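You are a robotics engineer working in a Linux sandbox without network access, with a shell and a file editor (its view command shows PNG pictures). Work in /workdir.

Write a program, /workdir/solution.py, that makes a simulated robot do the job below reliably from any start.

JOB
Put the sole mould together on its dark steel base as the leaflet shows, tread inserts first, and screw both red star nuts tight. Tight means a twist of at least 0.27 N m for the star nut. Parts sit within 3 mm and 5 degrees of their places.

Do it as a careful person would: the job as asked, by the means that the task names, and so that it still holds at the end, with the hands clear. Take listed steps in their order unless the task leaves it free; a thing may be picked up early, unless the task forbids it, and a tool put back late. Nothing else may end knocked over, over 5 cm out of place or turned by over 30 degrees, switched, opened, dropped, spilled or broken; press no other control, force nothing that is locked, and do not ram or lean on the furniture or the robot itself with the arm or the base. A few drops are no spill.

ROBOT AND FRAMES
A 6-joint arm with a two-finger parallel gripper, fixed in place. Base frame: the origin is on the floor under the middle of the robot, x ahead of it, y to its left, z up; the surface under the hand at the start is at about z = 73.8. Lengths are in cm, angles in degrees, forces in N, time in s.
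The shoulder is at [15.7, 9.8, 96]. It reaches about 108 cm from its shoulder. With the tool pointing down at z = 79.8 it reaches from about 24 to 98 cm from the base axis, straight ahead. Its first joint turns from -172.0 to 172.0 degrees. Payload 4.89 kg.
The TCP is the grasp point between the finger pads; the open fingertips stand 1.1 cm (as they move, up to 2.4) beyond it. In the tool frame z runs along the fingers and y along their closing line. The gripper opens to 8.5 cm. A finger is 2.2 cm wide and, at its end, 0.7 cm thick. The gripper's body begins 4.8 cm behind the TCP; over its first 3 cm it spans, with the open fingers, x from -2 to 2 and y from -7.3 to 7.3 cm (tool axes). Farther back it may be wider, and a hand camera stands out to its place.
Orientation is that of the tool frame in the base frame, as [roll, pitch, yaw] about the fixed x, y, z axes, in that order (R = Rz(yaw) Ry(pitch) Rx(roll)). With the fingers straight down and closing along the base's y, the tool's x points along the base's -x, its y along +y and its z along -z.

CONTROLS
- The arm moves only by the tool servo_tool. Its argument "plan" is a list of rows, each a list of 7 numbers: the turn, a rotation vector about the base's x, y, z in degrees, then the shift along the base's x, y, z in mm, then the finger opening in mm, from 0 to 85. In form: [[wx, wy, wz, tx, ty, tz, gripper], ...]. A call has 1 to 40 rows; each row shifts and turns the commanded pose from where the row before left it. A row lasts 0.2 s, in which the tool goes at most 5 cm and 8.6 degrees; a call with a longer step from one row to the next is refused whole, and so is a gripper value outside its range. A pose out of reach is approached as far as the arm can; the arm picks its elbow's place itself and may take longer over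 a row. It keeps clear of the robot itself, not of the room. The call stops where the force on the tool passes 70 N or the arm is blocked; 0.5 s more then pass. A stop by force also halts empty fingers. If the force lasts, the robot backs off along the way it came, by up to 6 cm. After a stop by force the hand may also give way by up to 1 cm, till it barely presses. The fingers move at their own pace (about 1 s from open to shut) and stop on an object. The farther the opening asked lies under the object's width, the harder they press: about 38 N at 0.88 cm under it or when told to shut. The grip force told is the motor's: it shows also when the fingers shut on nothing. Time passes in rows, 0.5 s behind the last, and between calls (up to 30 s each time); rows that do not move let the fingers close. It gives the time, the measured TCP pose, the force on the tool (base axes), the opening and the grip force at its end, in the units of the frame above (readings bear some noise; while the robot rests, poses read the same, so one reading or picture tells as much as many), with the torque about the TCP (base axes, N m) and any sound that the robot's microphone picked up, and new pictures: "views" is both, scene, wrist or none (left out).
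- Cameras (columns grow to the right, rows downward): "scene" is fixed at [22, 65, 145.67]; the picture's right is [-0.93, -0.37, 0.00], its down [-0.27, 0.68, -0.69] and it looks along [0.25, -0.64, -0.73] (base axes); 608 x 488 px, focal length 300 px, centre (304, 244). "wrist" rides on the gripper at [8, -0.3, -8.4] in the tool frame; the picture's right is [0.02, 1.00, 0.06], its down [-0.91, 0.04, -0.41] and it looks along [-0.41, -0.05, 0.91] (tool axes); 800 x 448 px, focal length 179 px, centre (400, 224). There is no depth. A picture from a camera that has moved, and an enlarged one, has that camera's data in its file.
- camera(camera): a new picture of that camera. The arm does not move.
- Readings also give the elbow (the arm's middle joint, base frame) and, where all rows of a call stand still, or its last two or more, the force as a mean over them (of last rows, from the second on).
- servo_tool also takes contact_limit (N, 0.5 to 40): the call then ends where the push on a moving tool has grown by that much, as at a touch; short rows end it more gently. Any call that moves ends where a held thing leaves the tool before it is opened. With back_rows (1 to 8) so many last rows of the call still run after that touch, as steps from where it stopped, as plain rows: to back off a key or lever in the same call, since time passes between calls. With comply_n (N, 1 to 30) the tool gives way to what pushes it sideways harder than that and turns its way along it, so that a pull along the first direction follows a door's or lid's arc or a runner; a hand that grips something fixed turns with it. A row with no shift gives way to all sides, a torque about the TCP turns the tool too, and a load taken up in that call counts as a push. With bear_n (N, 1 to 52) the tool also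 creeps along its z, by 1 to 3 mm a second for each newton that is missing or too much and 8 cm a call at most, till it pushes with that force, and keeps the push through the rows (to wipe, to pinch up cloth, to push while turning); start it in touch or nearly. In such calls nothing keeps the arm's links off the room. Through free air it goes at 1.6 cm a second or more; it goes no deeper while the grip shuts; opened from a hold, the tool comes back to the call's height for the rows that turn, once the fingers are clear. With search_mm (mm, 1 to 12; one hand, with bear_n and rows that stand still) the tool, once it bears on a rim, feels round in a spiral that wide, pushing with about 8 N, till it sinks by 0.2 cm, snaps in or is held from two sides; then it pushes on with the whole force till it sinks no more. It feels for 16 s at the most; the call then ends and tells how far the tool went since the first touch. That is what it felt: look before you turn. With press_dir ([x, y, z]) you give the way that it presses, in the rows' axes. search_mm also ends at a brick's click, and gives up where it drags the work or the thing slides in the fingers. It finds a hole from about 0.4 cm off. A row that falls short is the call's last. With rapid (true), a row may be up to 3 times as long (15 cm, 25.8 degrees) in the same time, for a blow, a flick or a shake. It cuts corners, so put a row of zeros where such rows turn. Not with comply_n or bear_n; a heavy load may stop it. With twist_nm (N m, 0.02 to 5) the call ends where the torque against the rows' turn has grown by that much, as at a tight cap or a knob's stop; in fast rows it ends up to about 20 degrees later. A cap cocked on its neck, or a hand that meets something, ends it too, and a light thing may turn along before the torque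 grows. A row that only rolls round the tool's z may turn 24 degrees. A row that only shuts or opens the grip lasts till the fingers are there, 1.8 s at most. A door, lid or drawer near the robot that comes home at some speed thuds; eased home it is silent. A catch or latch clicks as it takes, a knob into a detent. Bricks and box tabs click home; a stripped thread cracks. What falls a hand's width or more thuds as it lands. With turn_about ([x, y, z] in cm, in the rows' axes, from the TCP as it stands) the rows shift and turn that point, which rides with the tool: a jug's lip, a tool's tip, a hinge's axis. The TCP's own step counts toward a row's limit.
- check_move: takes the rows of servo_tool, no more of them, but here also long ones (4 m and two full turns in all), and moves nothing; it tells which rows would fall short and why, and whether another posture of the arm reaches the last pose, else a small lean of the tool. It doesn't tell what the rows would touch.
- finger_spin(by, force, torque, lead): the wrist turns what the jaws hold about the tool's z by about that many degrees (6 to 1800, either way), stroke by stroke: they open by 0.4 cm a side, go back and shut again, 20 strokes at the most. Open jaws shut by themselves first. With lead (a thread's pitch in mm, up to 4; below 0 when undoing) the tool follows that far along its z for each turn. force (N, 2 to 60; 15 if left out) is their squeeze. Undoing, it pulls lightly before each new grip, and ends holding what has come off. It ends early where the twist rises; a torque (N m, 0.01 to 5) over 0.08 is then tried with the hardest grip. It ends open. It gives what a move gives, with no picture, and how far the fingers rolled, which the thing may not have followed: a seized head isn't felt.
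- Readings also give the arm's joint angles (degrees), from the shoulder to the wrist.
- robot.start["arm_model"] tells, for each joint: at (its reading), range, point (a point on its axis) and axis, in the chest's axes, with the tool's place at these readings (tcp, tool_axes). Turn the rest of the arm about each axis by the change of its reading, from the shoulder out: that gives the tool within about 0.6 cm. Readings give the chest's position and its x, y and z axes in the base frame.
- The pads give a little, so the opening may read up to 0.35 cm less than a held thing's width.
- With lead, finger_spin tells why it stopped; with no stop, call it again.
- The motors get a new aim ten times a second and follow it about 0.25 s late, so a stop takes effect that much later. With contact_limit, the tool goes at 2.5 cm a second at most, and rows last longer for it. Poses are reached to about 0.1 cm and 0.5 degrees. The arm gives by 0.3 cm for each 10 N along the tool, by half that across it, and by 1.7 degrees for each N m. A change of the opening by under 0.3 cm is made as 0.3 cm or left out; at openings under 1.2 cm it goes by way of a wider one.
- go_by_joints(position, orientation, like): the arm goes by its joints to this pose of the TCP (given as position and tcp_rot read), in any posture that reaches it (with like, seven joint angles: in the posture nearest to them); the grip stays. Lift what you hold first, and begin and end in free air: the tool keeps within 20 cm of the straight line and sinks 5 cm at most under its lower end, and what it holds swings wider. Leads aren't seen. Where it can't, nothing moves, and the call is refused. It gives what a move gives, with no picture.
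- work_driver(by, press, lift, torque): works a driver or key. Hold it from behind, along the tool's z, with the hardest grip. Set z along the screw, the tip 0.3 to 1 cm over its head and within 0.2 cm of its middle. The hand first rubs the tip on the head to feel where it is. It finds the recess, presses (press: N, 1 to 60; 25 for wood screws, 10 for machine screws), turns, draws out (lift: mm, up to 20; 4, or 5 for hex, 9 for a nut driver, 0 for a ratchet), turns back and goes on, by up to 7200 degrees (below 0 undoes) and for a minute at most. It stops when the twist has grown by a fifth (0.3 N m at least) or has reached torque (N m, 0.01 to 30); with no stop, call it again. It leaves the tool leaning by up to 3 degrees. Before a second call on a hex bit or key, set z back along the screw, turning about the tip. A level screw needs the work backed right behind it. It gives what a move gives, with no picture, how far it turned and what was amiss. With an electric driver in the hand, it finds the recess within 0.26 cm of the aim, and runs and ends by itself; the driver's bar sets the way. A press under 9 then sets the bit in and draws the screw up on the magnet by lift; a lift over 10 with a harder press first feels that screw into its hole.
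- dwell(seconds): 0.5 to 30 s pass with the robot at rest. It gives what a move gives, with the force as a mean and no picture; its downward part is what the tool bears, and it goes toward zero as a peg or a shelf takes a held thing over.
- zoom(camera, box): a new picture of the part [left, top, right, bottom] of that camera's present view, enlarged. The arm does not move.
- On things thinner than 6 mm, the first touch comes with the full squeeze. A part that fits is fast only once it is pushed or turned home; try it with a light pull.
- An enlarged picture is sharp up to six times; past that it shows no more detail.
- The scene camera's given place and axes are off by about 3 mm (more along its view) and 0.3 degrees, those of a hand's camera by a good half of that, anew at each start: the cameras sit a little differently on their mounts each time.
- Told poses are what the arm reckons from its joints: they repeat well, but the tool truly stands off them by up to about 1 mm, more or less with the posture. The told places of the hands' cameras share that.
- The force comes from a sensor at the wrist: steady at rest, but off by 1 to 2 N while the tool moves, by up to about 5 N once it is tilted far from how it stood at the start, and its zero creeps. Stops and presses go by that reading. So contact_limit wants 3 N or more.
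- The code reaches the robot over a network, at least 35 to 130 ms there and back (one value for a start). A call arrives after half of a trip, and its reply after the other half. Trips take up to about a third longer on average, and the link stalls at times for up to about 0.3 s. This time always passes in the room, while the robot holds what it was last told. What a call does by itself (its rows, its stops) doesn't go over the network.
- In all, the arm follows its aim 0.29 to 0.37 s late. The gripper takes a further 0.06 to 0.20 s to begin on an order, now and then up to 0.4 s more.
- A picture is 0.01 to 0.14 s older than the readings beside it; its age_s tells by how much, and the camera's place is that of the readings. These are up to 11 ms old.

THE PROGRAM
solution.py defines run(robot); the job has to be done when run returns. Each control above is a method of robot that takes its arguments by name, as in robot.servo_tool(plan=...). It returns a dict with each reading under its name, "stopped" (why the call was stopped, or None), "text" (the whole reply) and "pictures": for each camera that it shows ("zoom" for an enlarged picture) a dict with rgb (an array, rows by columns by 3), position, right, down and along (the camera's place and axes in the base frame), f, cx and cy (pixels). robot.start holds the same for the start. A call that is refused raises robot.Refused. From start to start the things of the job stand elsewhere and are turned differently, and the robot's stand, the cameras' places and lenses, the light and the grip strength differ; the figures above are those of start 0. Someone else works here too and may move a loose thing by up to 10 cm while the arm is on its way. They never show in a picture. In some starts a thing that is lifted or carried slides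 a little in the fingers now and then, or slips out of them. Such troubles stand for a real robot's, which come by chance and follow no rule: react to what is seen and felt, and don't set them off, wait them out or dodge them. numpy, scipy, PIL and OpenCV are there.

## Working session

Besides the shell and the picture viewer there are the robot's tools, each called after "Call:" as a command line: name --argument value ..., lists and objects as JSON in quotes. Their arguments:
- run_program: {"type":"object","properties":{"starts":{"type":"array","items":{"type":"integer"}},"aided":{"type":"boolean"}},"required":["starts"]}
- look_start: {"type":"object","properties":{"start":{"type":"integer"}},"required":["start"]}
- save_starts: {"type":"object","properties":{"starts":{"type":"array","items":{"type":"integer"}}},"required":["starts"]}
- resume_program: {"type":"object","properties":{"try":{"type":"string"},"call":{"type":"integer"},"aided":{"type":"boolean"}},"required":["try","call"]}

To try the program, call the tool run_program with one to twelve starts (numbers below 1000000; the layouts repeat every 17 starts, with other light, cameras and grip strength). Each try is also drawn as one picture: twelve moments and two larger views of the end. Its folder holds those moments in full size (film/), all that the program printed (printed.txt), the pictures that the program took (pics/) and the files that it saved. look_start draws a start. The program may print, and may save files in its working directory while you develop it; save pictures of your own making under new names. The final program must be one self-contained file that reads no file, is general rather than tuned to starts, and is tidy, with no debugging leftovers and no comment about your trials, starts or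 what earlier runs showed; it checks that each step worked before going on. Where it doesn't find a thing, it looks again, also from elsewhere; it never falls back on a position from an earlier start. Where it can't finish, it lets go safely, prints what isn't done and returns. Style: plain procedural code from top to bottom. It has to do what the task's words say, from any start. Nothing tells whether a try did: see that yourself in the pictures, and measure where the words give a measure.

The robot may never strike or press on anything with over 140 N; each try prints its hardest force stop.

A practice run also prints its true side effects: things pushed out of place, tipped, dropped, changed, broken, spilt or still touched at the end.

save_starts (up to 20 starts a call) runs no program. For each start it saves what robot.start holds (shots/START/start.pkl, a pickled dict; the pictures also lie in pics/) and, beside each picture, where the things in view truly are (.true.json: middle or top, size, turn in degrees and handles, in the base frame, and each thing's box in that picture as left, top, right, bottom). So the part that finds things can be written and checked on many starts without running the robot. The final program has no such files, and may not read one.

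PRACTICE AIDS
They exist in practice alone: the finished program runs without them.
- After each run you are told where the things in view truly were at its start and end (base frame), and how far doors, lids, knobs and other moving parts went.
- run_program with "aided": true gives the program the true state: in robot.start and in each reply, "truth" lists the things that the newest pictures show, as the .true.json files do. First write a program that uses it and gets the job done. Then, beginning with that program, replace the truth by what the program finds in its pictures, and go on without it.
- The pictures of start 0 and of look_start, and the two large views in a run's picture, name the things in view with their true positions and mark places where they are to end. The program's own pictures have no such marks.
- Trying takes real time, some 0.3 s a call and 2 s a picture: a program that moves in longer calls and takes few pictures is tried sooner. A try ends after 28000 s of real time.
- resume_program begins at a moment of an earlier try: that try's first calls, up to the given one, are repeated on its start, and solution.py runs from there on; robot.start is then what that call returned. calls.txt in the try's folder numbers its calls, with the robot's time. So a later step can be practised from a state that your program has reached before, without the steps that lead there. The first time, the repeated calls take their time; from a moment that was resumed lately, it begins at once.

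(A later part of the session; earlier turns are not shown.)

Call:
run_program --starts '[17,18,19,21,24]'

```text
start 17: the program ran to its end; ended at 1147 s after 507 calls; force stops 0; side effects: none; picture: runs/019_start17/film.png
truly, at the start (base frame, cm): toe tread insert middle [72.8, 40.5, 74.2], turned -149.0 degrees; waist tread insert middle [55.5, 34.2, 74.2], turned -34.0 degrees; heel tread insert middle [93.9, 25.7, 74.2], turned 10.0 degrees; copper size slug middle [55.4, -8.9, 74.4], turned 26.0 degrees; green dotted mould wall middle [67.1, 22.8, 74.5], turned -115.0 degrees; orange dotted mould wall middle [71.4, -46.2, 74.5], turned 67.0 degrees; mould top plate middle [53.5, -35.7, 75.0], turned 167.0 degrees; guide pin middle [82.7, 34.2, 76.7], turned 174.0 degrees; guide pin middle [82.2, 29.3, 76.7], turned 174.0 degrees; vent pin middle [88.0, 30.6, 74.8], turned -90.0 degrees; sprue bush middle [92.6, 39.9, 75.4], turned -55.0 degrees; clamp collar middle [49.0, 0.8, 74.2], turned 75.0 degrees; guide pin middle [81.2, -29.9, 76.7], turned 174.0 degrees; guide pin middle [80.7, -34.9, 76.7], turned 174.0 degrees; clamp collar middle [90.0, 35.9, 74.2], turned -80.0 degrees; star nut middle [74.3, 10.6, 74.8], turned 82.0 degrees
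truly, at the end (base frame, cm): green dotted mould wall middle [61.4, -3.3, 76.9], turned -95.0 degrees; orange dotted mould wall middle [67.2, -3.9, 76.9], turned -96.0 degrees; mould top plate middle [64.2, -3.6, 78.8], turned 84.0 degrees; guide pin middle [60.6, 3.8, 76.9], turned 160.0 degrees; guide pin middle [69.4, 2.9, 76.9], turned 160.0 degrees; vent pin middle [64.7, 1.6, 78.6], turned 176.0 degrees; sprue bush middle [64.2, -3.5, 79.5], turned -66.0 degrees; guide pin middle [68.0, -11.0, 76.9], turned 175.0 degrees; guide pin middle [59.2, -10.1, 76.9], turned -147.0 degrees; vent pin middle [63.6, -8.7, 78.6], turned 95.0 degrees; clamp collar middle [63.1, -14.7, 78.8], turned -116.0 degrees; star nut middle [65.4, 7.4, 80.3], turned 173.0 degrees; star nut middle [63.2, -14.7, 80.3], turned -145.0 degrees; mould leaflet middle [90.3, -1.2, 87.0], turned -98.0 degrees
The mould is assembled and both star nuts are tight.
END calls 507 real 966 cpu 56 MB 269

start 18: the program ran to its end; ended at 1069 s after 490 calls; force stops 0; side effects: none; picture: runs/019_start18/film.png
truly, at the start (base frame, cm): toe tread insert middle [63.2, 42.6, 74.3], turned -3.0 degrees; waist tread insert middle [34.8, 1.1, 74.3], turned -81.0 degrees; heel tread insert middle [34.9, -6.0, 74.3], turned -172.0 degrees; copper size slug middle [41.7, 34.7, 74.5], turned -145.0 degrees; green dotted mould wall middle [62.6, -40.3, 74.5], turned -97.0 degrees; orange dotted mould wall middle [64.6, 19.7, 74.5], turned -89.0 degrees; mould top plate middle [39.5, -32.0, 75.0], turned -4.0 degrees; guide pin middle [70.4, 29.8, 76.7], turned -177.0 degrees; guide pin middle [70.6, 24.8, 76.7], turned -177.0 degrees; vent pin middle [58.2, 22.7, 74.8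], turned 54.0 degrees; sprue bush middle [55.4, 17.7, 75.4], turned 127.0 degrees; clamp collar middle [70.2, -10.8, 74.3], turned 156.0 degrees; guide pin middle [78.1, -33.9, 76.7], turned -177.0 degrees; guide pin middle [78.4, -38.9, 76.7], turned -177.0 degrees; vent pin middle [74.7, -33.2, 74.8], turned 119.0 degrees; clamp collar middle [79.1, 31.9, 74.3], turned -63.0 degrees
truly, at the end (base frame, cm): green dotted mould wall middle [54.8, -10.4, 76.9], turned -87.0 degrees; orange dotted mould wall middle [60.4, -10.1, 76.9], turned -87.0 degrees; mould top plate middle [57.5, -10.3, 78.8], turned -87.0 degrees; guide pin middle [52.9, -3.5, 76.9], turned 137.0 degrees; guide pin middle [61.7, -3.1, 76.9], turned 169.0 degrees; vent pin middle [57.3, -5.1, 78.6], turned -34.0 degrees; sprue bush middle [57.6, -10.3, 79.5], turned 124.0 degrees; guide pin middle [62.3, -17.1, 76.9], turned -118.0 degrees; guide pin middle [53.5, -17.5, 76.9], turned -177.0 degrees; vent pin middle [57.8, -15.4, 78.6], turned 31.0 degrees; clamp collar middle [58.0, -21.4, 78.9], turned -118.0 degrees; star nut middle [58.1, -21.4, 80.4], turned 172.0 degrees; star nut middle [57.1, 0.8, 80.4], turned -123.0 degrees; mould leaflet middle [87.7, -8.3, 87.1], turned -91.0 degrees
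The mould is assembled and both star nuts are tight.
END calls 490 real 903 cpu 56 MB 272

start 19: the program ran to its end; ended at 393 s after 218 calls; force stops 0; side effects: none; picture: runs/019_start19/film.png
truly, at the start (base frame, cm): toe tread insert middle [35.7, 2.2, 74.9], turned 77.0 degrees; waist tread insert middle [34.9, -12.6, 74.9], turned 132.0 degrees; heel tread insert middle [77.2, 27.9, 74.9], turned 148.0 degrees; copper size slug middle [69.4, -34.8, 75.1], turned 62.0 degrees; green dotted mould wall middle [72.9, -62.2, 75.1], turned 166.0 degrees; orange dotted mould wall middle [68.7, -12.9, 75.1], turned -98.0 degrees; mould top plate middle [42.2, -50.4, 75.6], turned 180.0 degrees; guide pin middle [69.6, 23.4, 77.3], turned 179.0 degrees; guide pin middle [69.5, 18.4, 77.3], turned 179.0 degrees; vent pin middle [77.5, 8.3, 75.4], turned 110.0 degrees; sprue bush middle [58.0, 31.2, 76.0], turned 26.0 degrees; clamp collar middle [59.1, -31.9, 74.9], turned -82.0 degrees; guide pin middle [73.5, -40.7, 77.3], turned 179.0 degrees; vent pin middle [66.6, -32.1, 75.4], turned 23.0 degrees; clamp collar middle [63.6, 27.8, 74.9], turned 24.0 degrees; star nut middle [48.8, 11.9, 75.5], turned 1.0 degrees
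truly, at the end (base frame, cm): toe tread insert middle [54.4, -21.7, 77.3], turned -91.0 degrees; waist tread insert middle [54.4, -16.2, 77.3], turned -90.0 degrees; heel tread insert middle [54.5, -10.4, 77.3], turned -91.0 degrees; copper size slug middle [37.5, -21.2, 75.2], turned 79.0 degrees; green dotted mould wall middle [72.9, -62.2, 75.1], turned 166.0 degrees; orange dotted mould wall middle [68.7, -12.9, 75.1], turned -98.0 degrees; mould top plate middle [42.2, -50.4, 75.6], turned 180.0 degrees; guide pin middle [69.6, 23.4, 77.3], turned 179.0 degrees; guide pin middle [69.5, 18.4, 77.3], turned 179.0 degrees; vent pin middle [77.5, 8.3, 75.4], turned 110.0 degrees; sprue bush middle [58.0, 31.2, 76.0], turned 26.0 degrees; clamp collar middle [59.1, -31.9, 74.9], turned -82.0 degrees; guide pin middle [73.5, -40.7, 77.3], turned 179.0 degrees; guide pin middle [73.4, -45.7, 77.3], turned 179.0 degrees; vent pin middle [66.6, -32.1, 75.4], turned 23.0 degrees; clamp collar middle [63.6, 27.8, 74.9], turned 24.0 degrees
size slug: the arm was stopped on its way: stopped in row 12: the held thing left the tool; the commanded pose
size slug: it is no longer where it was; trying again
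size slug: the arm was stopped on its way: stopped in row 5: the held thing left the tool; the commanded pose 
Stopped: the size slug could not be put in its seat. Not done: size slug, guide pin, orange wall, green wall, 
END calls 218 real 322 cpu 53 MB 269

start 21: the program ran to its end; ended at 1097 s after 477 calls; force stops 0; side effects: none; picture: runs/019_start21/film.png
truly, at the start (base frame, cm): toe tread insert middle [48.3, 1.2, 74.5], turned 52.0 degrees; waist tread insert middle [79.0, 39.2, 74.5], turned -7.0 degrees; heel tread insert middle [71.0, 35.1, 74.5], turned -5.0 degrees; copper size slug middle [58.1, -33.0, 74.7], turned 99.0 degrees; green dotted mould wall middle [72.1, -19.8, 74.8], turned -88.0 degrees; orange dotted mould wall middle [43.9, 9.9, 74.8], turned -5.0 degrees; mould top plate middle [38.2, -46.0, 75.3], turned -61.0 degrees; guide pin middle [78.0, 20.5, 77.0], turned 173.0 degrees; vent pin middle [73.3, 21.9, 75.1], turned -1.0 degrees; sprue bush middle [56.8, 29.5, 75.7], turned -158.0 degrees; clamp collar middle [67.8, 8.7, 74.5], turned -88.0 degrees; guide pin middle [76.1, -38.7, 77.0], turned 173.0 degrees; guide pin middle [75.6, -43.6, 77.0], turned 173.0 degrees; vent pin middle [70.2, -21.4, 76.5], turned 76.0 degrees; clamp collar middle [67.0, 15.1, 74.5], turned 134.0 degrees; star nut middle [52.4, 16.9, 75.1], turned -103.0 degrees
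truly, at the end (base frame, cm): green dotted mould wall middle [56.7, -11.7, 77.2], turned -97.0 degrees; orange dotted mould wall middle [62.5, -12.3, 77.2], turned -96.0 degrees; mould top plate middle [59.6, -12.0, 79.1], turned -97.0 degrees; guide pin middle [56.1, -4.6, 77.2], turned 139.0 degrees; guide pin middle [64.8, -5.6, 77.2], turned 143.0 degrees; vent pin middle [59.0, -17.2, 78.9], turned -84.0 degrees; sprue bush middle [59.6, -12.0, 79.8], turned 141.0 degrees; clamp collar middle [60.8, -1.0, 79.1], turned -108.0 degrees; guide pin middle [63.2, -19.5, 77.2], turned 173.0 degrees; guide pin middle [54.4, -18.5, 77.2], turned 173.0 degrees; vent pin middle [60.2, -6.8, 78.9], turned 22.0 degrees; clamp collar middle [58.4, -23.1, 79.1], turned 98.0 degrees; star nut middle [58.3, -23.1, 80.6], turned -15.0 degrees; star nut middle [60.9, -1.0, 80.6], turned -13.0 degrees; mould leaflet middle [90.8, -15.7, 87.4], turned -97.0 degrees
The mould is assembled and both star nuts are tight.
END calls 477 real 911 cpu 65 MB 271

start 24: the program ran to its end; ended at 1281 s after 563 calls; force stops 0; side effects: none; picture: runs/019_start24/film.png
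truly, at the start (base frame, cm): toe tread insert middle [48.2, -9.9, 74.7], turned 172.0 degrees; waist tread insert middle [57.0, 14.5, 74.7], turned 94.0 degrees; heel tread insert middle [57.2, 22.5, 74.7], turned 109.0 degrees; green dotted mould wall middle [70.2, -39.4, 75.0], turned -92.0 degrees; orange dotted mould wall middle [68.2, 17.1, 75.0], turned 99.0 degrees; mould top plate middle [51.6, -32.9, 75.5], turned -26.0 degrees; guide pin middle [75.1, 26.5, 77.2], turned -179.0 degrees; guide pin middle [75.2, 21.5, 77.2], turned -179.0 degrees; vent pin middle [65.5, 23.8, 75.8], turned 37.0 degrees; sprue bush middle [46.6, 25.4, 75.9], turned 23.0 degrees; clamp collar middle [71.2, 0.8, 74.7], turned -116.0 degrees; guide pin middle [80.9, -37.5, 77.2], turned -179.0 degrees; guide pin middle [81.0, -42.5, 77.2], turned -179.0 degrees; vent pin middle [68.0, -50.7, 75.3], turned 46.0 degrees; clamp collar middle [76.6, 34.0, 74.7], turned 64.0 degrees; star nut middle [49.2, 3.8, 75.3], turned -118.0 degrees
truly, at the end (base frame, cm): green dotted mould wall middle [58.3, -13.2, 77.4], turned -89.0 degrees; orange dotted mould wall middle [64.0, -13.2, 77.4], turned -89.0 degrees; mould top plate middle [61.1, -13.3, 79.3], turned -90.0 degrees; guide pin middle [56.6, -6.3, 77.4], turned 139.0 degrees; guide pin middle [65.4, -6.2, 77.4], turned 166.0 degrees; vent pin middle [61.1, -8.1, 79.1], turned -20.0 degrees; sprue bush middle [61.1, -13.2, 80.0], turned -40.0 degrees; clamp collar middle [61.0, -2.2, 79.3], turned -119.0 degrees; guide pin middle [65.6, -20.2, 77.4], turned -179.0 degrees; guide pin middle [56.8, -20.3, 77.4], turned -165.0 degrees; vent pin middle [61.1, -18.4, 79.1], turned 16.0 degrees; clamp collar middle [61.3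, -24.4, 79.3], turned 21.0 degrees; star nut middle [61.0, -2.1, 80.8], turned 3.0 degrees; star nut middle [61.3, -24.3, 80.8], turned -68.0 degrees; mould leaflet middle [92.8, -14.5, 87.5], turned -89.0 degrees
green wall: it has shifted too far in the fingers; trying again
sprue bush: the arm was stopped on its way: stopped in row 6: the held thing left the tool; the commanded pose
The mould is assembled and both star nuts are tight.
END calls 563 real 1254 cpu 61 MB 269
```

```bash
cd /workdir && cat src/40_find.py src/50_plan.py
```

```text
# ---------------------------------------------------------------- finding things

bench = Record(level=None, base=None, leaflet=None, things=[])
BENCH_LOW, BENCH_HIGH = np.array([200, -760]), np.array([1120, 760])
MAP_CORNER, MAP_SIZE = np.array([-200, -1000]), np.array([1500, 2000])
LARGE_KINDS = ["top plate", "rack", "orange wall", "green wall", "heel insert", "waist insert", "toe insert"]
SMALL_KINDS = ["star nut", "collar", "sprue bush", "size slug", "vent pin", "guide pin"]
SEEN = 0.45    # the least score of a thing that counts as seen
SURE = 0.8     # below this score, a better match is still looked for


def relief(things):
    """A map of heights, 1 mm a cell, of the base, the leaflet and these things."""
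    slabs = []
    for thing in [bench.base, *things]:
        for tier in thing.shape.tiers:
            points = apply(thing.pose, tier.points)
            outline = apply(thing.pose, at_height(tier.outline, tier.high))[:, :2]
            if abs(thing.pose[2, 2]) < 0.99:
                outline = cv2.convexHull(points[:, :2].astype(np.float32))[:, 0]
            slabs.append((points[:, 2].max(), outline))
    for y in range(10, 301, 10):
        strip = apply(bench.leaflet.pose, at_height(oblong(212, 30) + (0, y + 15), 0))
        slabs.append((apply(bench.leaflet.pose, [0, y, 0])[2], strip[:, :2]))
    heights = np.full(MAP_SIZE[::-1], bench.level, np.float32)
    for top, outline in sorted(slabs, key=lambda slab: slab[0]):
        cv2.fillPoly(heights, [((outline - MAP_CORNER) * 8).astype(np.int32)], float(top), shift=3)
    return heights


def ground_at(heights, points):
    cells = np.clip(points[:, :2] - MAP_CORNER + 0.5, 0, MAP_SIZE - 1).astype(int)
    return heights[cells[:, 1], cells[:, 0]]


def floor_of(thing):
    """How high above the table the thing's lowest point is."""
    return apply(thing.pose, thing.shape.points)[:, 2].min() - bench.level


def lying(kind, rest):
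    """The pose of a thing that lies at this pitch on the level 0, centred on the origin."""
    T = pose(pitch=rest) @ pose(*-SHAPES[kind].middle)
    return raised(T, -apply(T, SHAPES[kind].points)[:, 2].min())


def pattern(kind, rest):
    """The height, points and directions of the edges that a lying thing shows from above."""
    form, T = SHAPES[kind], lying(kind, rest)
    if rest % 180:
        level = apply(T, form.middle)[2]
        outlines = [cv2.convexHull(apply(T, tier.points)[:, :2].astype(np.float32))[:, 0]
                    for tier in form.tiers]
    else:
        face = form.body.low if rest else form.body.high
        level = apply(T, [0, 0, face])[2]
        outlines = [form.body.outline] + [circle(r, x, y) for x, y, z, r, through in form.rings
                                          if through or abs(z - face) < 1.5]
        outlines = [apply(T, at_height(outline, face))[:, :2] for outline in outlines]
    weights = np.sqrt([length(np.ptp(outline, axis=0)) for outline in outlines])
    edges = [resample(outline, int(n)) for outline, n in zip(outlines, 63 * weights / weights.sum())]
    return level, np.vstack([p for p, _ in edges]), np.vstack([t for _, t in edges])


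def face_points(thing):
    """Points on the upper face of the thing's body, a little way in from its rim."""
    body = thing.shape.body
    height = (body.low + body.high + thing.pose[2, 2] * (body.high - body.low)) / 2
    return apply(thing.pose, at_height(body.rim + 3 * body.along[:, ::-1] * (-1, 1), height))


def best_views(views, thing, least=0.3):
    """The one or two views that show the thing best."""
    points = face_points(thing)
    shown = [(in_view(view, points).mean(), view) for view in views]
    shown.sort(key=lambda s: length(lens(s[1])[:3, 3] - points[0]) / (s[0] + 0.01))
    return [view for share, view in shown if share >= least][:2]


def has_colour(thing, view):
    points = face_points(thing)
    points = points[in_view(view, points)]
    return len(points) > 0 and coloured(sample(view.rgb, project(view, points)), thing.shape.colour).mean() > 0.4


def neighbours(thing):
    """The other things that might hide some of this one."""
    gaps = [(length(centre(t) - centre(thing)), t) for t in [bench.base, *bench.things] if t.score >= SEEN]
    return [t for gap, t in gaps
            if gap < t.shape.radius + thing.shape.radius + 20 and (t.kind != thing.kind or gap > 12)]


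def refit(thing, views):
    """The loose thing, fitted anew to the views; its score is 0 if its colour is wrong."""
    if not any(has_colour(thing, view) for view in views):
        return put(thing, thing.pose, score=0.0)
    flat = abs(floor_of(thing)) < 2.5 or thing.kind == "guide pin"
    return fit(thing, views, RESTING if flat else LOOSE, neighbours(thing))


def guesses_by_edges(kind, scan, floors):
    form = SHAPES[kind]
    ground = relief([t for t in things_of(*LARGE_KINDS) if t.shape.radius > 0.8 * form.radius and t.kind != kind])
    guesses = []
    for rest, floor in product(form.rests, floors):
        level, points, directions = pattern(kind, rest)
        plan = make_plan(scan.views, bench.level + floor + level, scan.low, scan.high)
        yaws = np.arange(0, 360 if rest % 180 else form.period or 1, min(10, 90 / length(points).max()))
        for x, y, yaw, share in match(plan, points, directions, yaws, form.colour):
            guess = make_thing(kind, pose(x, y, bench.level + floor, yaw) @ lying(kind, rest))
            under = np.percentile(ground_at(ground, face_points(guess)), 75 if floor else 25)
            if abs(under - bench.level - floor) < 5.5:
                guesses.append((share, guess.pose))
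    return sorted(guesses, key=lambda guess: -guess[0])[:6 + 4 * form.count]


def guesses_by_blue(scan):
    """The ways in which a vent pin could lie at each small blue patch."""
    size = tuple((scan.high - scan.low).astype(int).tolist())
    ground = cv2.dilate(relief(things_of(*LARGE_KINDS, "star nut", "collar")), np.ones((11, 11)))
    spots = []
    for view in scan.views:
        blue = coloured(cv2.GaussianBlur(view.rgb, (0, 0), 1.5), "blue") * view.free
        blue = (top_view(view, blue, bench.level + 14, scan.low, size) > 127).astype(np.uint8)
        for area, (x, y) in zip(*cv2.connectedComponentsWithStats(blue)[2:]):
            if 50 < area[4] < 500 and cv2.getRectSubPix(blue, (70, 70), (x, y)).sum() < 800:
                spot = np.r_[scan.low + (x, y), bench.level + 14]
                spots.append((spot, lens(view)[:3, 3] - spot))
    spots.sort(key=lambda s: length(s[1]))
    attitudes = [(0, 0), (180, 0)] + [(90, yaw) for yaw in range(0, 360, 30)]
    guesses = []
    for i, (spot, ray) in enumerate(spots):
        if all(length(spot - other) > 12 for other, _ in spots[:i]):
            top = ground_at(ground, spot[None])[0] - bench.level
            ways = [(0, *a) for a in attitudes]
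            if top > 5:
                ways += [(top - 8, 0, 0)] + [(top, *a) for a in attitudes]
            for floor, rest, yaw in ways:
                T = pose(0, 0, bench.level + floor, yaw) @ lying("vent pin", rest)
                rise = centre(make_thing("vent pin", T))[2] - spot[2]
                guesses.append((1, pose(*(spot + ray * rise / ray[2])[:2]) @ T))
    return guesses


def candidates(kind, scan, floors, expected=()):
    """What looks like this kind of thing, lying at one of these heights; the best first."""
    if kind == "vent pin":
        guesses = guesses_by_blue(scan)
    else:
        guesses = guesses_by_edges(kind, scan, floors)
    if kind == "guide pin":
        guesses = [(share - 0.2, T) for share, T in guesses]
        guesses += [(1, rack.pose @ pose(x, 0, 4)) for rack in things_of("rack") for x in RACK_SLOTS]
    found = []
    for share, T in guesses + [(1, T) for T in expected]:
        thing = make_thing(kind, T)
        thing = refit(thing, best_views(scan.views, thing))
        behind = apply(pose(roll=60) @ inverse(bench.leaflet.pose), centre(thing))[1] > 190
        strayed = max(0, abs(thing.pose[2, 3] - T[2, 3]) - 1.5)
        thing.score -= 0.7 * (1 - share) + 0.05 * strayed + 0.3 * behind + 0.08 * (tilt_of(T) > 1)
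        found += [thing] * int(thing.score >= SEEN)
    return sorted(found, key=lambda thing: -thing.score)


def things_of(*kinds):
    return [thing for thing in bench.things if thing.kind in kinds and thing.score >= SEEN]


def is_at(thing, T):
    return thing.score >= SEEN and distance_to(thing, T) < 2.2


def adopt(new):
    """Enter a thing that was found, unless better matches have taken its place or its kind."""
    rivals = [t for t in things_of(*LARGE_KINDS, *SMALL_KINDS) if t.shape.radius < 3.2 * new.shape.radius
              and length((centre(new) - centre(t))[:2]) < min(25, new.shape.radius + 5)]
    kin = [t for t in things_of(new.kind) if not any(t is rival for rival in rivals)]
    if len(kin) == new.shape.count:
        rivals.append(min(kin, key=lambda t: t.score + t.placed))
    if any(t.placed or t.score > new.score - 0.03 for t in rivals):
        return
    for rival in rivals:
        rival.score = 0.0
    lost = [t for t in bench.things if t.kind == new.kind and t.score < SEEN]
    if lost:
        old = min(lost, key=lambda t: length(centre(t) - centre(new)))
        old.pose, old.score = new.pose, new.score
    else:
        bench.things.append(new)


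def review(scan):
    """Check the known things against a new scan, and search it for the doubtful ones."""
    for thing in bench.things:
        best = best_views(scan.views, thing, 0.8)
        if best and not thing.placed and thing.score >= SEEN:
            again = refit(thing, best)
            thing.score = again.score
            thing.pose = again.pose if again.score >= SEEN else thing.pose
    for floors, kinds in product(([0], [12, 24, 36, 46]), (LARGE_KINDS, SMALL_KINDS)):
        found = []
        for kind in kinds:
            if sum(t.placed or t.score >= SURE for t in things_of(kind)) < SHAPES[kind].count:
                lost = [t.pose for t in bench.things if t.kind == kind and t.score < SEEN]
                found += candidates(kind, scan, floors, lost)
        for new in sorted(found, key=lambda thing: -thing.score):
            adopt(new)


def find_leaflet(views):
    """The leaflet: its lower edge behind the base is found first, then its sides."""
    low = bench.base.pose[:2, 3] + (110, -122)
    plan = make_plan(views, bench.level + 5, low, low + (150, 244))
    line = np.c_[np.linspace(-120, 120, 63), np.zeros(63)]
    edges = match(plan, line, np.tile((1, 0), (63, 1)), np.arange(-110, -70, 0.3))[:40]
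    edges = [e for i, e in enumerate(edges) if all(abs(e[0] - other[0]) > 5 for other in edges[:i])]
    guesses = [pose(x, y, bench.level + 5, yaw, roll=60) @ pose(along)
               for x, y, yaw, _ in edges for along in range(-140, 141, 8)]
    fits = [fit(make_thing("leaflet", T), views, (9, 9, 0.01, 0.01, 0.01, 5), span=7) for T in guesses]
    return max(fits, key=lambda leaflet: leaflet.score, default=None)


def mask_leaflet(view):
    board = apply(bench.leaflet.pose, at_height(resample(oblong(213, 153) + (0, 150), 400)[0], 0))
    board = board[apply(inverse(lens(view)), board)[:, 2] > 10]
    if len(board) > 2:
        cv2.fillConvexPoly(view.free, cv2.convexHull(project(view, board).astype(np.int32)), 0)
    return view


# ---------------------------------------------------------------- planning

def handling(depth, floor, drop, face, places=((0, 0, 90, 0),), hover=0):
    """How a part is handled.

    It slides by depth into its seat, where the fingers have room down to floor (in its
    own z), and is let go between hover and drop above it. It is gripped within the heights
    face, at one of the places (x, y, heading of the closing line, cost).
    """
    return Record(depth=depth, floor=floor, drop=drop, face=face, places=places, hover=hover)


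HANDLING = {
    "heel insert": handling(7, 0, 2, (0, 9), [(-48, 0, 90, 0), (-54, 0, 0, 3)]),
    "waist insert": handling(7, 0, 2, (0, 9), [(4, 15.5, 0, 0), (4, -15.5, 0, 0), (-3, 0, 90, 3)]),
    "toe insert": handling(7, 0, 2, (0, 9), [(48, 0, 90, 0), (58, 0, 0, 3)]),
    "size slug": handling(9, 9, 5, (0, 13)),
    "guide pin": handling(18, 18, 5, (30, 48)),
    "orange wall": handling(32, 9, 6, (0, 14), [(-15, 40, 90, 0), (-45, 40, 90, 5), (40, 40, 90, 5)]),
    "green wall": handling(32, 9, 6, (0, 14), [(-4, -40, 90, 0), (-45, -40, 90, 5), (27, -40, 90, 3)]),
    "top plate": handling(26, 8, 1, (8, 24), [(0, 0, 90, 0), (0, 0, 0, 3)]),
    "vent pin": handling(8, 8, 4.5, (8, 19), hover=1.5),
    "sprue bush": handling(22, 22, 10, (22, 32), hover=1.5),
    "collar": handling(18, 0, 5, (0, 9), hover=2.5),
    "star nut": handling(9, 0, 1, (9, 21), [(0, 0, 0, 0), (0, 0, 90, 4)]),
}
FLAT_KINDS = ("heel insert", "waist insert", "toe insert", "orange wall", "green wall", "top plate", "collar")
LEANS = (0, -10, 10, -20, 20, -30, 30, -37, 37, -45, 45, -53, 53)


def box_points(boxes, step):
    points = []
    for box in boxes:
        grid = corners([np.linspace(a, b, int((b - a) / step) + 2) for a, b in box])
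        points.append(grid[((grid == grid.min(0)) | (grid == grid.max(0))).any(1)])
    return np.vstack(points)


HAND = box_points([((-20, 20), (-73, 73), (-78, -48)), ((-40, 40), (-45, 45), (-150, -68)),
                   ((30, 112), (-32, 32), (-122, -70)), ((-72, -38), (-35, 35), (-130, -73)),
                   ((-45, 45), (-45, 45), (-290, -130))], 20)
KNUCKLE = box_points([[(-45, 45)] * 3], 25)


@lru_cache
def finger_points(width):
    boxes = finger_boxes(width)
    return np.vstack([box_points(boxes[::4], 4), box_points(boxes, 9)])


def arm_points(T):
    """Points on the hand, without its fingers, and on the wrist."""
    return np.vstack([apply(T, HAND)] + [KNUCKLE + p for p in np.linspace(*forearm_end(T), 3)])


def obstacles(*without):
    """The relief without some things, widened by a tight, a safe and a wide margin."""
    heights = relief([t for t in bench.things if not any(t is w for w in without)])
    discs = [cv2.getStructuringElement(cv2.MORPH_ELLIPSE, (n, n)) for n in (3, 9, 25)]
    tight, safe, wide = (cv2.dilate(heights, disc) for disc in discs)
    return Record(tight=tight, safe=safe, wide=wide)


def free_space(room):
    """A map of how far each place on the table is from the nearest obstacle."""
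    return cv2.distanceTransform((room.tight < bench.level + 1).astype(np.uint8), cv2.DIST_L2, 5)


def headroom(heights, points):
    return (points[:, 2] - ground_at(heights, points)).min()


def stance(T, width, room):
    """The cost of gripping or letting go at a tool pose, and how far each finger may open."""
    twist = abs(wrap(heading(T[:, 1]) - 90 - first_joint(T)))
    lean = 180 - tilt_of(T)
    if (lean < 55 and twist < 160 - lean and reachable(T) and reachable(raised(T, 30))
            and headroom(room.wide, arm_points(T)) > 3):
        for gap, heights, cost in ((6, room.safe, 0), (3, room.safe, 1), (3, room.tight, 3),
                                   (1.6, room.tight, 6)):
            openings = round(width), min(85, round(width + 2 * gap))
            if all(headroom(heights, apply(T, finger_points(w))) > 0 for w in openings):
                return cost + twist / 120 + lean / 10, gap
    return np.inf, 0


def pad_place(frame, turned, bottom, how, ending):
    """Where the fingertips best stand to grip along the z axis of a frame.

    They stay above the height bottom. ending is the frame's pose once the part is put
    down, over a floor at 0. Gives the cost, the tips' middle, and the fall at the end.
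    """
    line = apply(frame, np.arange(how.face[0] + 0.5, how.face[1])[:, None] * UP)
    tips = line.mean(0) + apply(turned, corners([range(-16, 17, 2), [0], range(-14, 13)]))
    on_pad = (line - tips[:, None]) @ turned[:3, :3]
    covered = ((abs(on_pad[..., 0]) < 11) & (on_pad[..., 2] < 0)).sum(1)
    ends = tips[:, None] + np.outer((-11, 11), turned[:3, 0])
    drop = np.maximum(0, 1 - apply(ending @ inverse(frame), ends)[..., 2].min(1))
    cost = 30 / (covered + 0.1) + 0.3 * drop + 0.05 * length(tips - line.mean(0))
    cost[(covered < 4) | (drop > how.drop) | (ends[..., 2].min(1) < bottom + 1.1)] = np.inf
    return cost.min(), tips[cost.argmin()], drop[cost.argmin()]


def grips(part, ending, how):
    """The ways to grip a part that is to be put down at the pose ending; the cheapest first."""
    form = part.shape
    tier = next(t for t in form.tiers if t.low <= np.mean(how.face) <= t.high)
    bottom = bench.level + floor_of(part)
    ways = []
    for spin, (x, y, line, cost) in product(range(0, 360, form.period or 15), how.places):
        start, place = part.pose @ pose(yaw=spin), pose(x, y, 0, line - 90)
        rim = apply(inverse(place), tier.points)
        across = rim[abs(rim[:, 0]) <= 11, 1]
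        width = np.ptp(across)
        place = place @ pose(y=across.min() + width / 2)
        frame = start @ place
        if abs(frame[2, 1]) > 0.14 or abs((ending @ place)[2, 1]) > 0.14:
            continue
        for side, lean in product((-90, 90), LEANS):
            yaw = heading(frame[:, 1]) + side
            turned = tool(0, 0, 0, yaw, lean)
            if tilt_of(ending @ inverse(start) @ turned) < 125:
                continue
            pad_cost, tip, drop = pad_place(frame, turned, bottom, how, ending @ place)
            slides = (0,) if form.period or lean else (0, -7, 7)
            for slide, lift in product(slides, (0, 2) if pad_cost < 5 else (0,)):
                T = tool(*tip + lift * UP, yaw, lean) @ pose(slide, 0, -fingertip(width))
                ways.append(Record(cost=cost + pad_cost + lift + abs(slide) + abs(lean) / 10, pick=T,
                                   start=start, hold=inverse(T) @ start, width=width,
                                   drop=max(0, drop - lift * (tilt_of(start) < 45))))
    return sorted((way for way in ways if way.cost < np.inf), key=lambda way: way.cost)


def plan_move(part, target, *without):
    """The cheapest way to take the part to one of the target's poses, or None."""
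    room = obstacles(part, *without)
    ending = raised(target.poses[0], -target.floor)
    best = Record(cost=np.inf)
    endings = {}
    for way in grips(part, ending, target.how):
        if way.cost >= best.cost:
            break
        if target.screwed and tilt_of(way.hold) < 177:
            continue
        pick_cost, way.gap = stance(way.pick, way.width, room)
        way.cost += pick_cost
        if way.cost < best.cost:
            key = tuple(way.hold.round(1).flat)
            if key not in endings:
                tools = [raised(goal @ inverse(way.hold), way.drop) for goal in target.poses]
                endings[key] = min((*stance(T, way.width, room), i) for i, T in enumerate(tools))
            end_cost, way.end_gap, i = endings[key]
            way.cost, way.goal, way.target = way.cost + end_cost, target.poses[i], target
            best = min(best, way, key=lambda w: w.cost)
    return best if best.cost < np.inf else None


def seat_target(kind, seat):
    period, how = SHAPES[kind].period, HANDLING[kind]
    return Record(poses=[seat @ pose(yaw=yaw) for yaw in range(0, 360, period or 15)],
                  floor=seat[2, 3] + how.floor, how=how, screwed=kind == "star nut")


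def table_target(part, rest):
    """The freest place on the table near the base, for the part lying at this pitch."""
    spots = apply(bench.base.pose, corners([range(-340, 341, 20), range(-200, 61, 20), [0]]))
    space = np.minimum(ground_at(free_space(obstacles()), spots), part.shape.radius + 70)
    x, y, _ = spots[np.argmax(space - 0.15 * abs(length((spots - SHOULDER)[:, :2]) - 560))]
    poses = [pose(x, y, bench.level, yaw) @ lying(part.kind, rest) for yaw in range(0, 360, 15)]
    how = Record(**{**vars(HANDLING[part.kind]), "depth": 0, "drop": 3, "hover": 0})
    return Record(poses=poses, floor=bench.level, how=how, screwed=False)


def plan_drag(part):
    """Where the shut fingers can press on a flat part, and the shift that frees it; or None."""
    room = obstacles(part)
    space, points = free_space(room), apply(part.pose, part.shape.points)
    tools = [tool(*centre(part)[:2], points[:, 2].max(), yaw, lean) @ pose(11 * np.sign(lean), 0, -fingertip(0))
             for lean, yaw in product(LEANS, range(0, 360, 8))]
    costs = np.array([stance(T, 0, room)[0] for T in tools])
    tools = [tools[i] for i in np.argsort(costs)[:30] if costs[i] < np.inf]
    shifts = []
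    for shift in np.vstack([at_height(circle(r), 0) for r in (35, 70, 110)]):
        gaps = [ground_at(space, points + share * shift).min() for share in np.linspace(0, 1, 12)]
        if min(gaps[1:]) > min(gaps[0] - 0.5, 8) and min(gaps[3:]) > 0:
            merit = min(gaps[-1], 50) - 0.3 * length(centre(part) + shift - centre(bench.base))
            shifts.append((merit, shift))
    for (_, shift), T in product(sorted(shifts, key=lambda s: -s[0]), tools):
        if all(stance(pose(*share * shift) @ T, 0, room)[0] < np.inf for share in (1, 0.7, 0.4)):
            return T, shift
    return None


def lies_over(upper, lower):
    """Whether some of one thing is straight above the other."""
    overlap = any(hidden(apply(a.pose, a.shape.points), centre(a) + far * UP, [b]).any()
                  for a, b, far in ((upper, lower, -5000), (lower, upper, 5000)))
    return overlap and centre(upper)[2] > centre(lower)[2]


def first_plan(part, targets, *without):
    """The part's move to the first target that it can be taken to, else to the table."""
    for target in targets + [table_target(part, rest) for rest in part.shape.rests]:
        way = plan_move(part, target, *without)
        if way:
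            return way
    return None


def route(goal):
    """Poses that lead from the present one to the goal, over and round the obstacles."""
    room = obstacles(arm.held)
    fingers = np.vstack([finger_points(round(w)) for w in (opening(), arm.grip)])
    if arm.held:
        fingers = np.vstack([fingers, apply(arm.hold, arm.held.shape.points)])
    routes = []
    for back in (0, 60, 120, 200):
        front = bench.leaflet.pose[0, 3] - back
        stops = [pose(min(0, front - T[0, 3])) @ T for T in (arm.aim, goal) if back]
        stops = [arm.aim, *stops, goal]
        height = bench.level
        for A, B in zip(stops, stops[1:]):
            for T in between(A, B, 15):
                low = apply(T, fingers)
                spare = min(headroom(room.wide, low) - 12, headroom(room.wide, arm_points(T)) - 5,
                            low[:, 2].min() - bench.level - 42)
                height = max(height, T[2, 3] - spare)
        stops = [within_reach(raised(T, max(0, height - T[2, 3]))) for T in stops]
        routes.append((height + 0.3 * back, stops + [goal]))
    return min(routes, key=lambda r: r[0])[1]
```

```bash
cd /workdir && cut -c1-260 runs/019_start19/log.txt | sed -n '/size slug t/,$p' | head -90; ls runs/019_start19 | head -100
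```

```text
size slug t 201.6 calls 101 at [ 693.86 -347.29  751.14] tilt 0 cost 5.2 pick [ 693.86 -347.29  773.91  -45.03   -0.      0.  ] gaps 6 6 put [ 544.49 -161.72  797.52  -31.03    0.      0.  ] depth 9
  close look 0.96 [-0.01 -0.04 -0.13] [-0.  -0.  -0.1]
  at pick [-0.09 -0.16 -0.83] [-0.28 -0.14 -0.07] [-0.2, -0.2, 0.0]
  gripped 16.1 of 16.0 66.7 [-0.1, 0.1, 0.3]
  lifted 16.1 [0.1, 0.0, -0.4] [0.01, 0.04, 0.0]
   !! stopped 110 stopped in row 12: the held thing left the tool; the commanded pose is now the measured one
  set down False 6.7 [ 543.8 -162.2  822.9] 219.2 110
size slug: the arm was stopped on its way: stopped in row 12: the held thing left the tool; the commanded pose is now the measured one; trying again
  examine [(0.47, 89, 36.0)]
size slug t 234.5 calls 121 at [ 533.89 -107.73  788.35] tilt 89 cost 20.7 pick [ 529.77 -122.06  808.14   73.95  -37.      0.  ] gaps 6 6 put [595.64 162.77 766.17 -75.1   51.51   0.  ] depth 0
  close look 0.0 [0. 0. 0.] [0. 0. 0.]
size slug: it is no longer where it was; trying again
  examine [(0.5, 87, 37.1)]
size slug t 254.8 calls 133 at [ 534.82 -107.37  789.68] tilt 87 cost 19.9 pick [ 530.86 -124.43  807.2  -103.07   45.      0.  ] gaps 6 6 put [574.23 181.42 769.29   0.27 -41.54   0.02] depth 0
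  close look 0.0 [0. 0. 0.] [0. 0. 0.]
size slug: it is no longer where it was; trying again
  examine [(0.77, 18, 28.5), (0.5, 14, 33.8)]
size slug t 275.7 calls 145 at [ 545.27 -160.31  781.39] tilt 18 cost 7.9 pick [ 545.22 -150.31  804.16  -89.71   -0.      0.  ] gaps 6 6 put [ 541.96 -160.69  799.47  -31.03   17.48    1.07] depth 9
  close look 1.0 [ 0.19  0.63 -0.66] [ 1.    1.59 -1.17]
  at pick [ 0.08 -0.2   0.4 ] [ 0.1   0.   -0.39] [0.5, 0.3, -0.7]
  gripped 15.6 of 16.0 69.4 [0.8, 0.2, 0.0]
  lifted 15.6 [-0.2, 0.3, -0.6] [-0.04, -0.02, -0.01]
   !! stopped 154 stopped in row 5: the held thing left the tool; the commanded pose is now the measured one
  set down False 6.7 [ 542.9 -155.3  828.3] 292.7 154
size slug: the arm was stopped on its way: stopped in row 5: the held thing left the tool; the commanded pose is now the measured one; trying again
  examine [(0.48, 81, 37.7)]
size slug t 308.3 calls 165 at [ 533.18 -116.09  790.84] tilt 81 cost 16.8 pick [ 536.89 -103.51  809.56 -106.46  -30.      0.  ] gaps 6 6 put [594.67 165.68 766.75 -75.53  50.61   0.17] depth 0
  close look 0.0 [0. 0. 0.] [0. 0. 0.]
size slug: it is no longer where it was; trying again
  examine [(0.52, 87, 37.6)]
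size slug t 334.1 calls 181 at [ 535.44 -115.58  790.13] tilt 87 cost 19.9 pick [ 531.38 -132.61  807.64 -103.4    45.      0.  ] gaps 6 6 put [574.23 181.63 769.29  -0.39 -41.53  -0.03] depth 0
  close look 0.54 [21.62 -8.98 -1.75] [   0.22   -3.66 -167.39]
size slug: it is no longer where it was; trying again
  examine []
size slug: it is no longer where it was; trying again
  examine [(0.52, 85, 34.3)]
size slug t 360.1 calls 197 at [ 556.32 -125.64  787.03] tilt 85 cost 19.1 pick [ 556.39 -111.34  806.01  -90.28  -37.      0.  ] gaps 6 6 put [595.58 164.42 766.52 -74.07  48.44  -0.12] depth 0
  close look 0.0 [0. 0. 0.] [0. 0. 0.]
size slug: it is no longer where it was; trying again
  examine []
size slug: it is no longer where it was; trying again
  examine []
size slug: it is no longer where it was; trying again
Stopped: the size slug could not be put in its seat. Not done: size slug, guide pin, orange wall, green wall, top plate, vent pin, sprue bush, collar, star nut, tightening the nuts.
END calls 218 real 322 cpu 53 MB 269
calls.txt
d000_pick_waistinsert.jpg
d000_pick_waistinsert.pkl
d001_hold_waistinsert.jpg
d001_hold_waistinsert.pkl
d002_after_waistinsert.jpg
d002_after_waistinsert.pkl
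d003_pick_heelinsert.jpg
d003_pick_heelinsert.pkl
d004_hold_heelinsert.jpg
d004_hold_heelinsert.pkl
d005_after_heelinsert.jpg
d005_after_heelinsert.pkl
d006_pick_toeinsert.jpg
d006_pick_toeinsert.pkl
d007_hold_toeinsert.jpg
d007_hold_toeinsert.pkl
d008_after_toeinsert.jpg
d008_after_toeinsert.pkl
d009_pick_sizeslug.jpg
d009_pick_sizeslug.pkl
d010_examine_sizeslug.jpg
d010_examine_sizeslug.pkl
d011_examine_sizeslug.jpg
d011_examine_sizeslug.pkl
d012_pick_sizeslug.jpg
d012_pick_sizeslug.pkl
d013_examine_sizeslug.jpg
d013_examine_sizeslug.pkl
d014_examine_sizeslug.jpg
d014_examine_sizeslug.pkl
d015_pick_sizeslug.jpg
d015_pick_sizeslug.pkl
d016_examine_sizeslug.jpg
d016_examine_sizeslug.pkl
d017_examine_sizeslug.jpg
d017_examine_sizeslug.pkl
d018_pick_sizeslug.jpg
d018_pick_sizeslug.pkl
d019_examine_sizeslug.jpg
d019_examine_sizeslug.pkl
d020_examine_sizeslug.jpg
d020_examine_sizeslug.pkl
d021_pick_sizeslug.jpg
d021_pick_sizeslug.pkl
d022_examine_sizeslug.jpg
d022_examine_sizeslug.pkl
d023_examine_sizeslug.jpg
d023_examine_sizeslug.pkl
d024_pick_sizeslug.jpg
d024_pick_sizeslug.pkl
d025_examine_none.jpg
d025_examine_none.pkl
d026_examine_none.jpg
d026_examine_none.pkl
d027_examine_sizeslug.jpg
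d027_examine_sizeslug.pkl
d028_examine_sizeslug.jpg
d028_examine_sizeslug.pkl
d029_pick_sizeslug.jpg
d029_pick_sizeslug.pkl
d030_examine_none.jpg
d030_examine_none.pkl
d031_examine_none.jpg
d031_examine_none.pkl
d032_examine_none.jpg
d032_examine_none.pkl
d033_examine_none.jpg
d033_examine_none.pkl
film
film.png
log.txt
pics
printed.txt
solution.py
state0.pkl
state1.pkl
state2.pkl
state3.pkl
survey35.pkl
```

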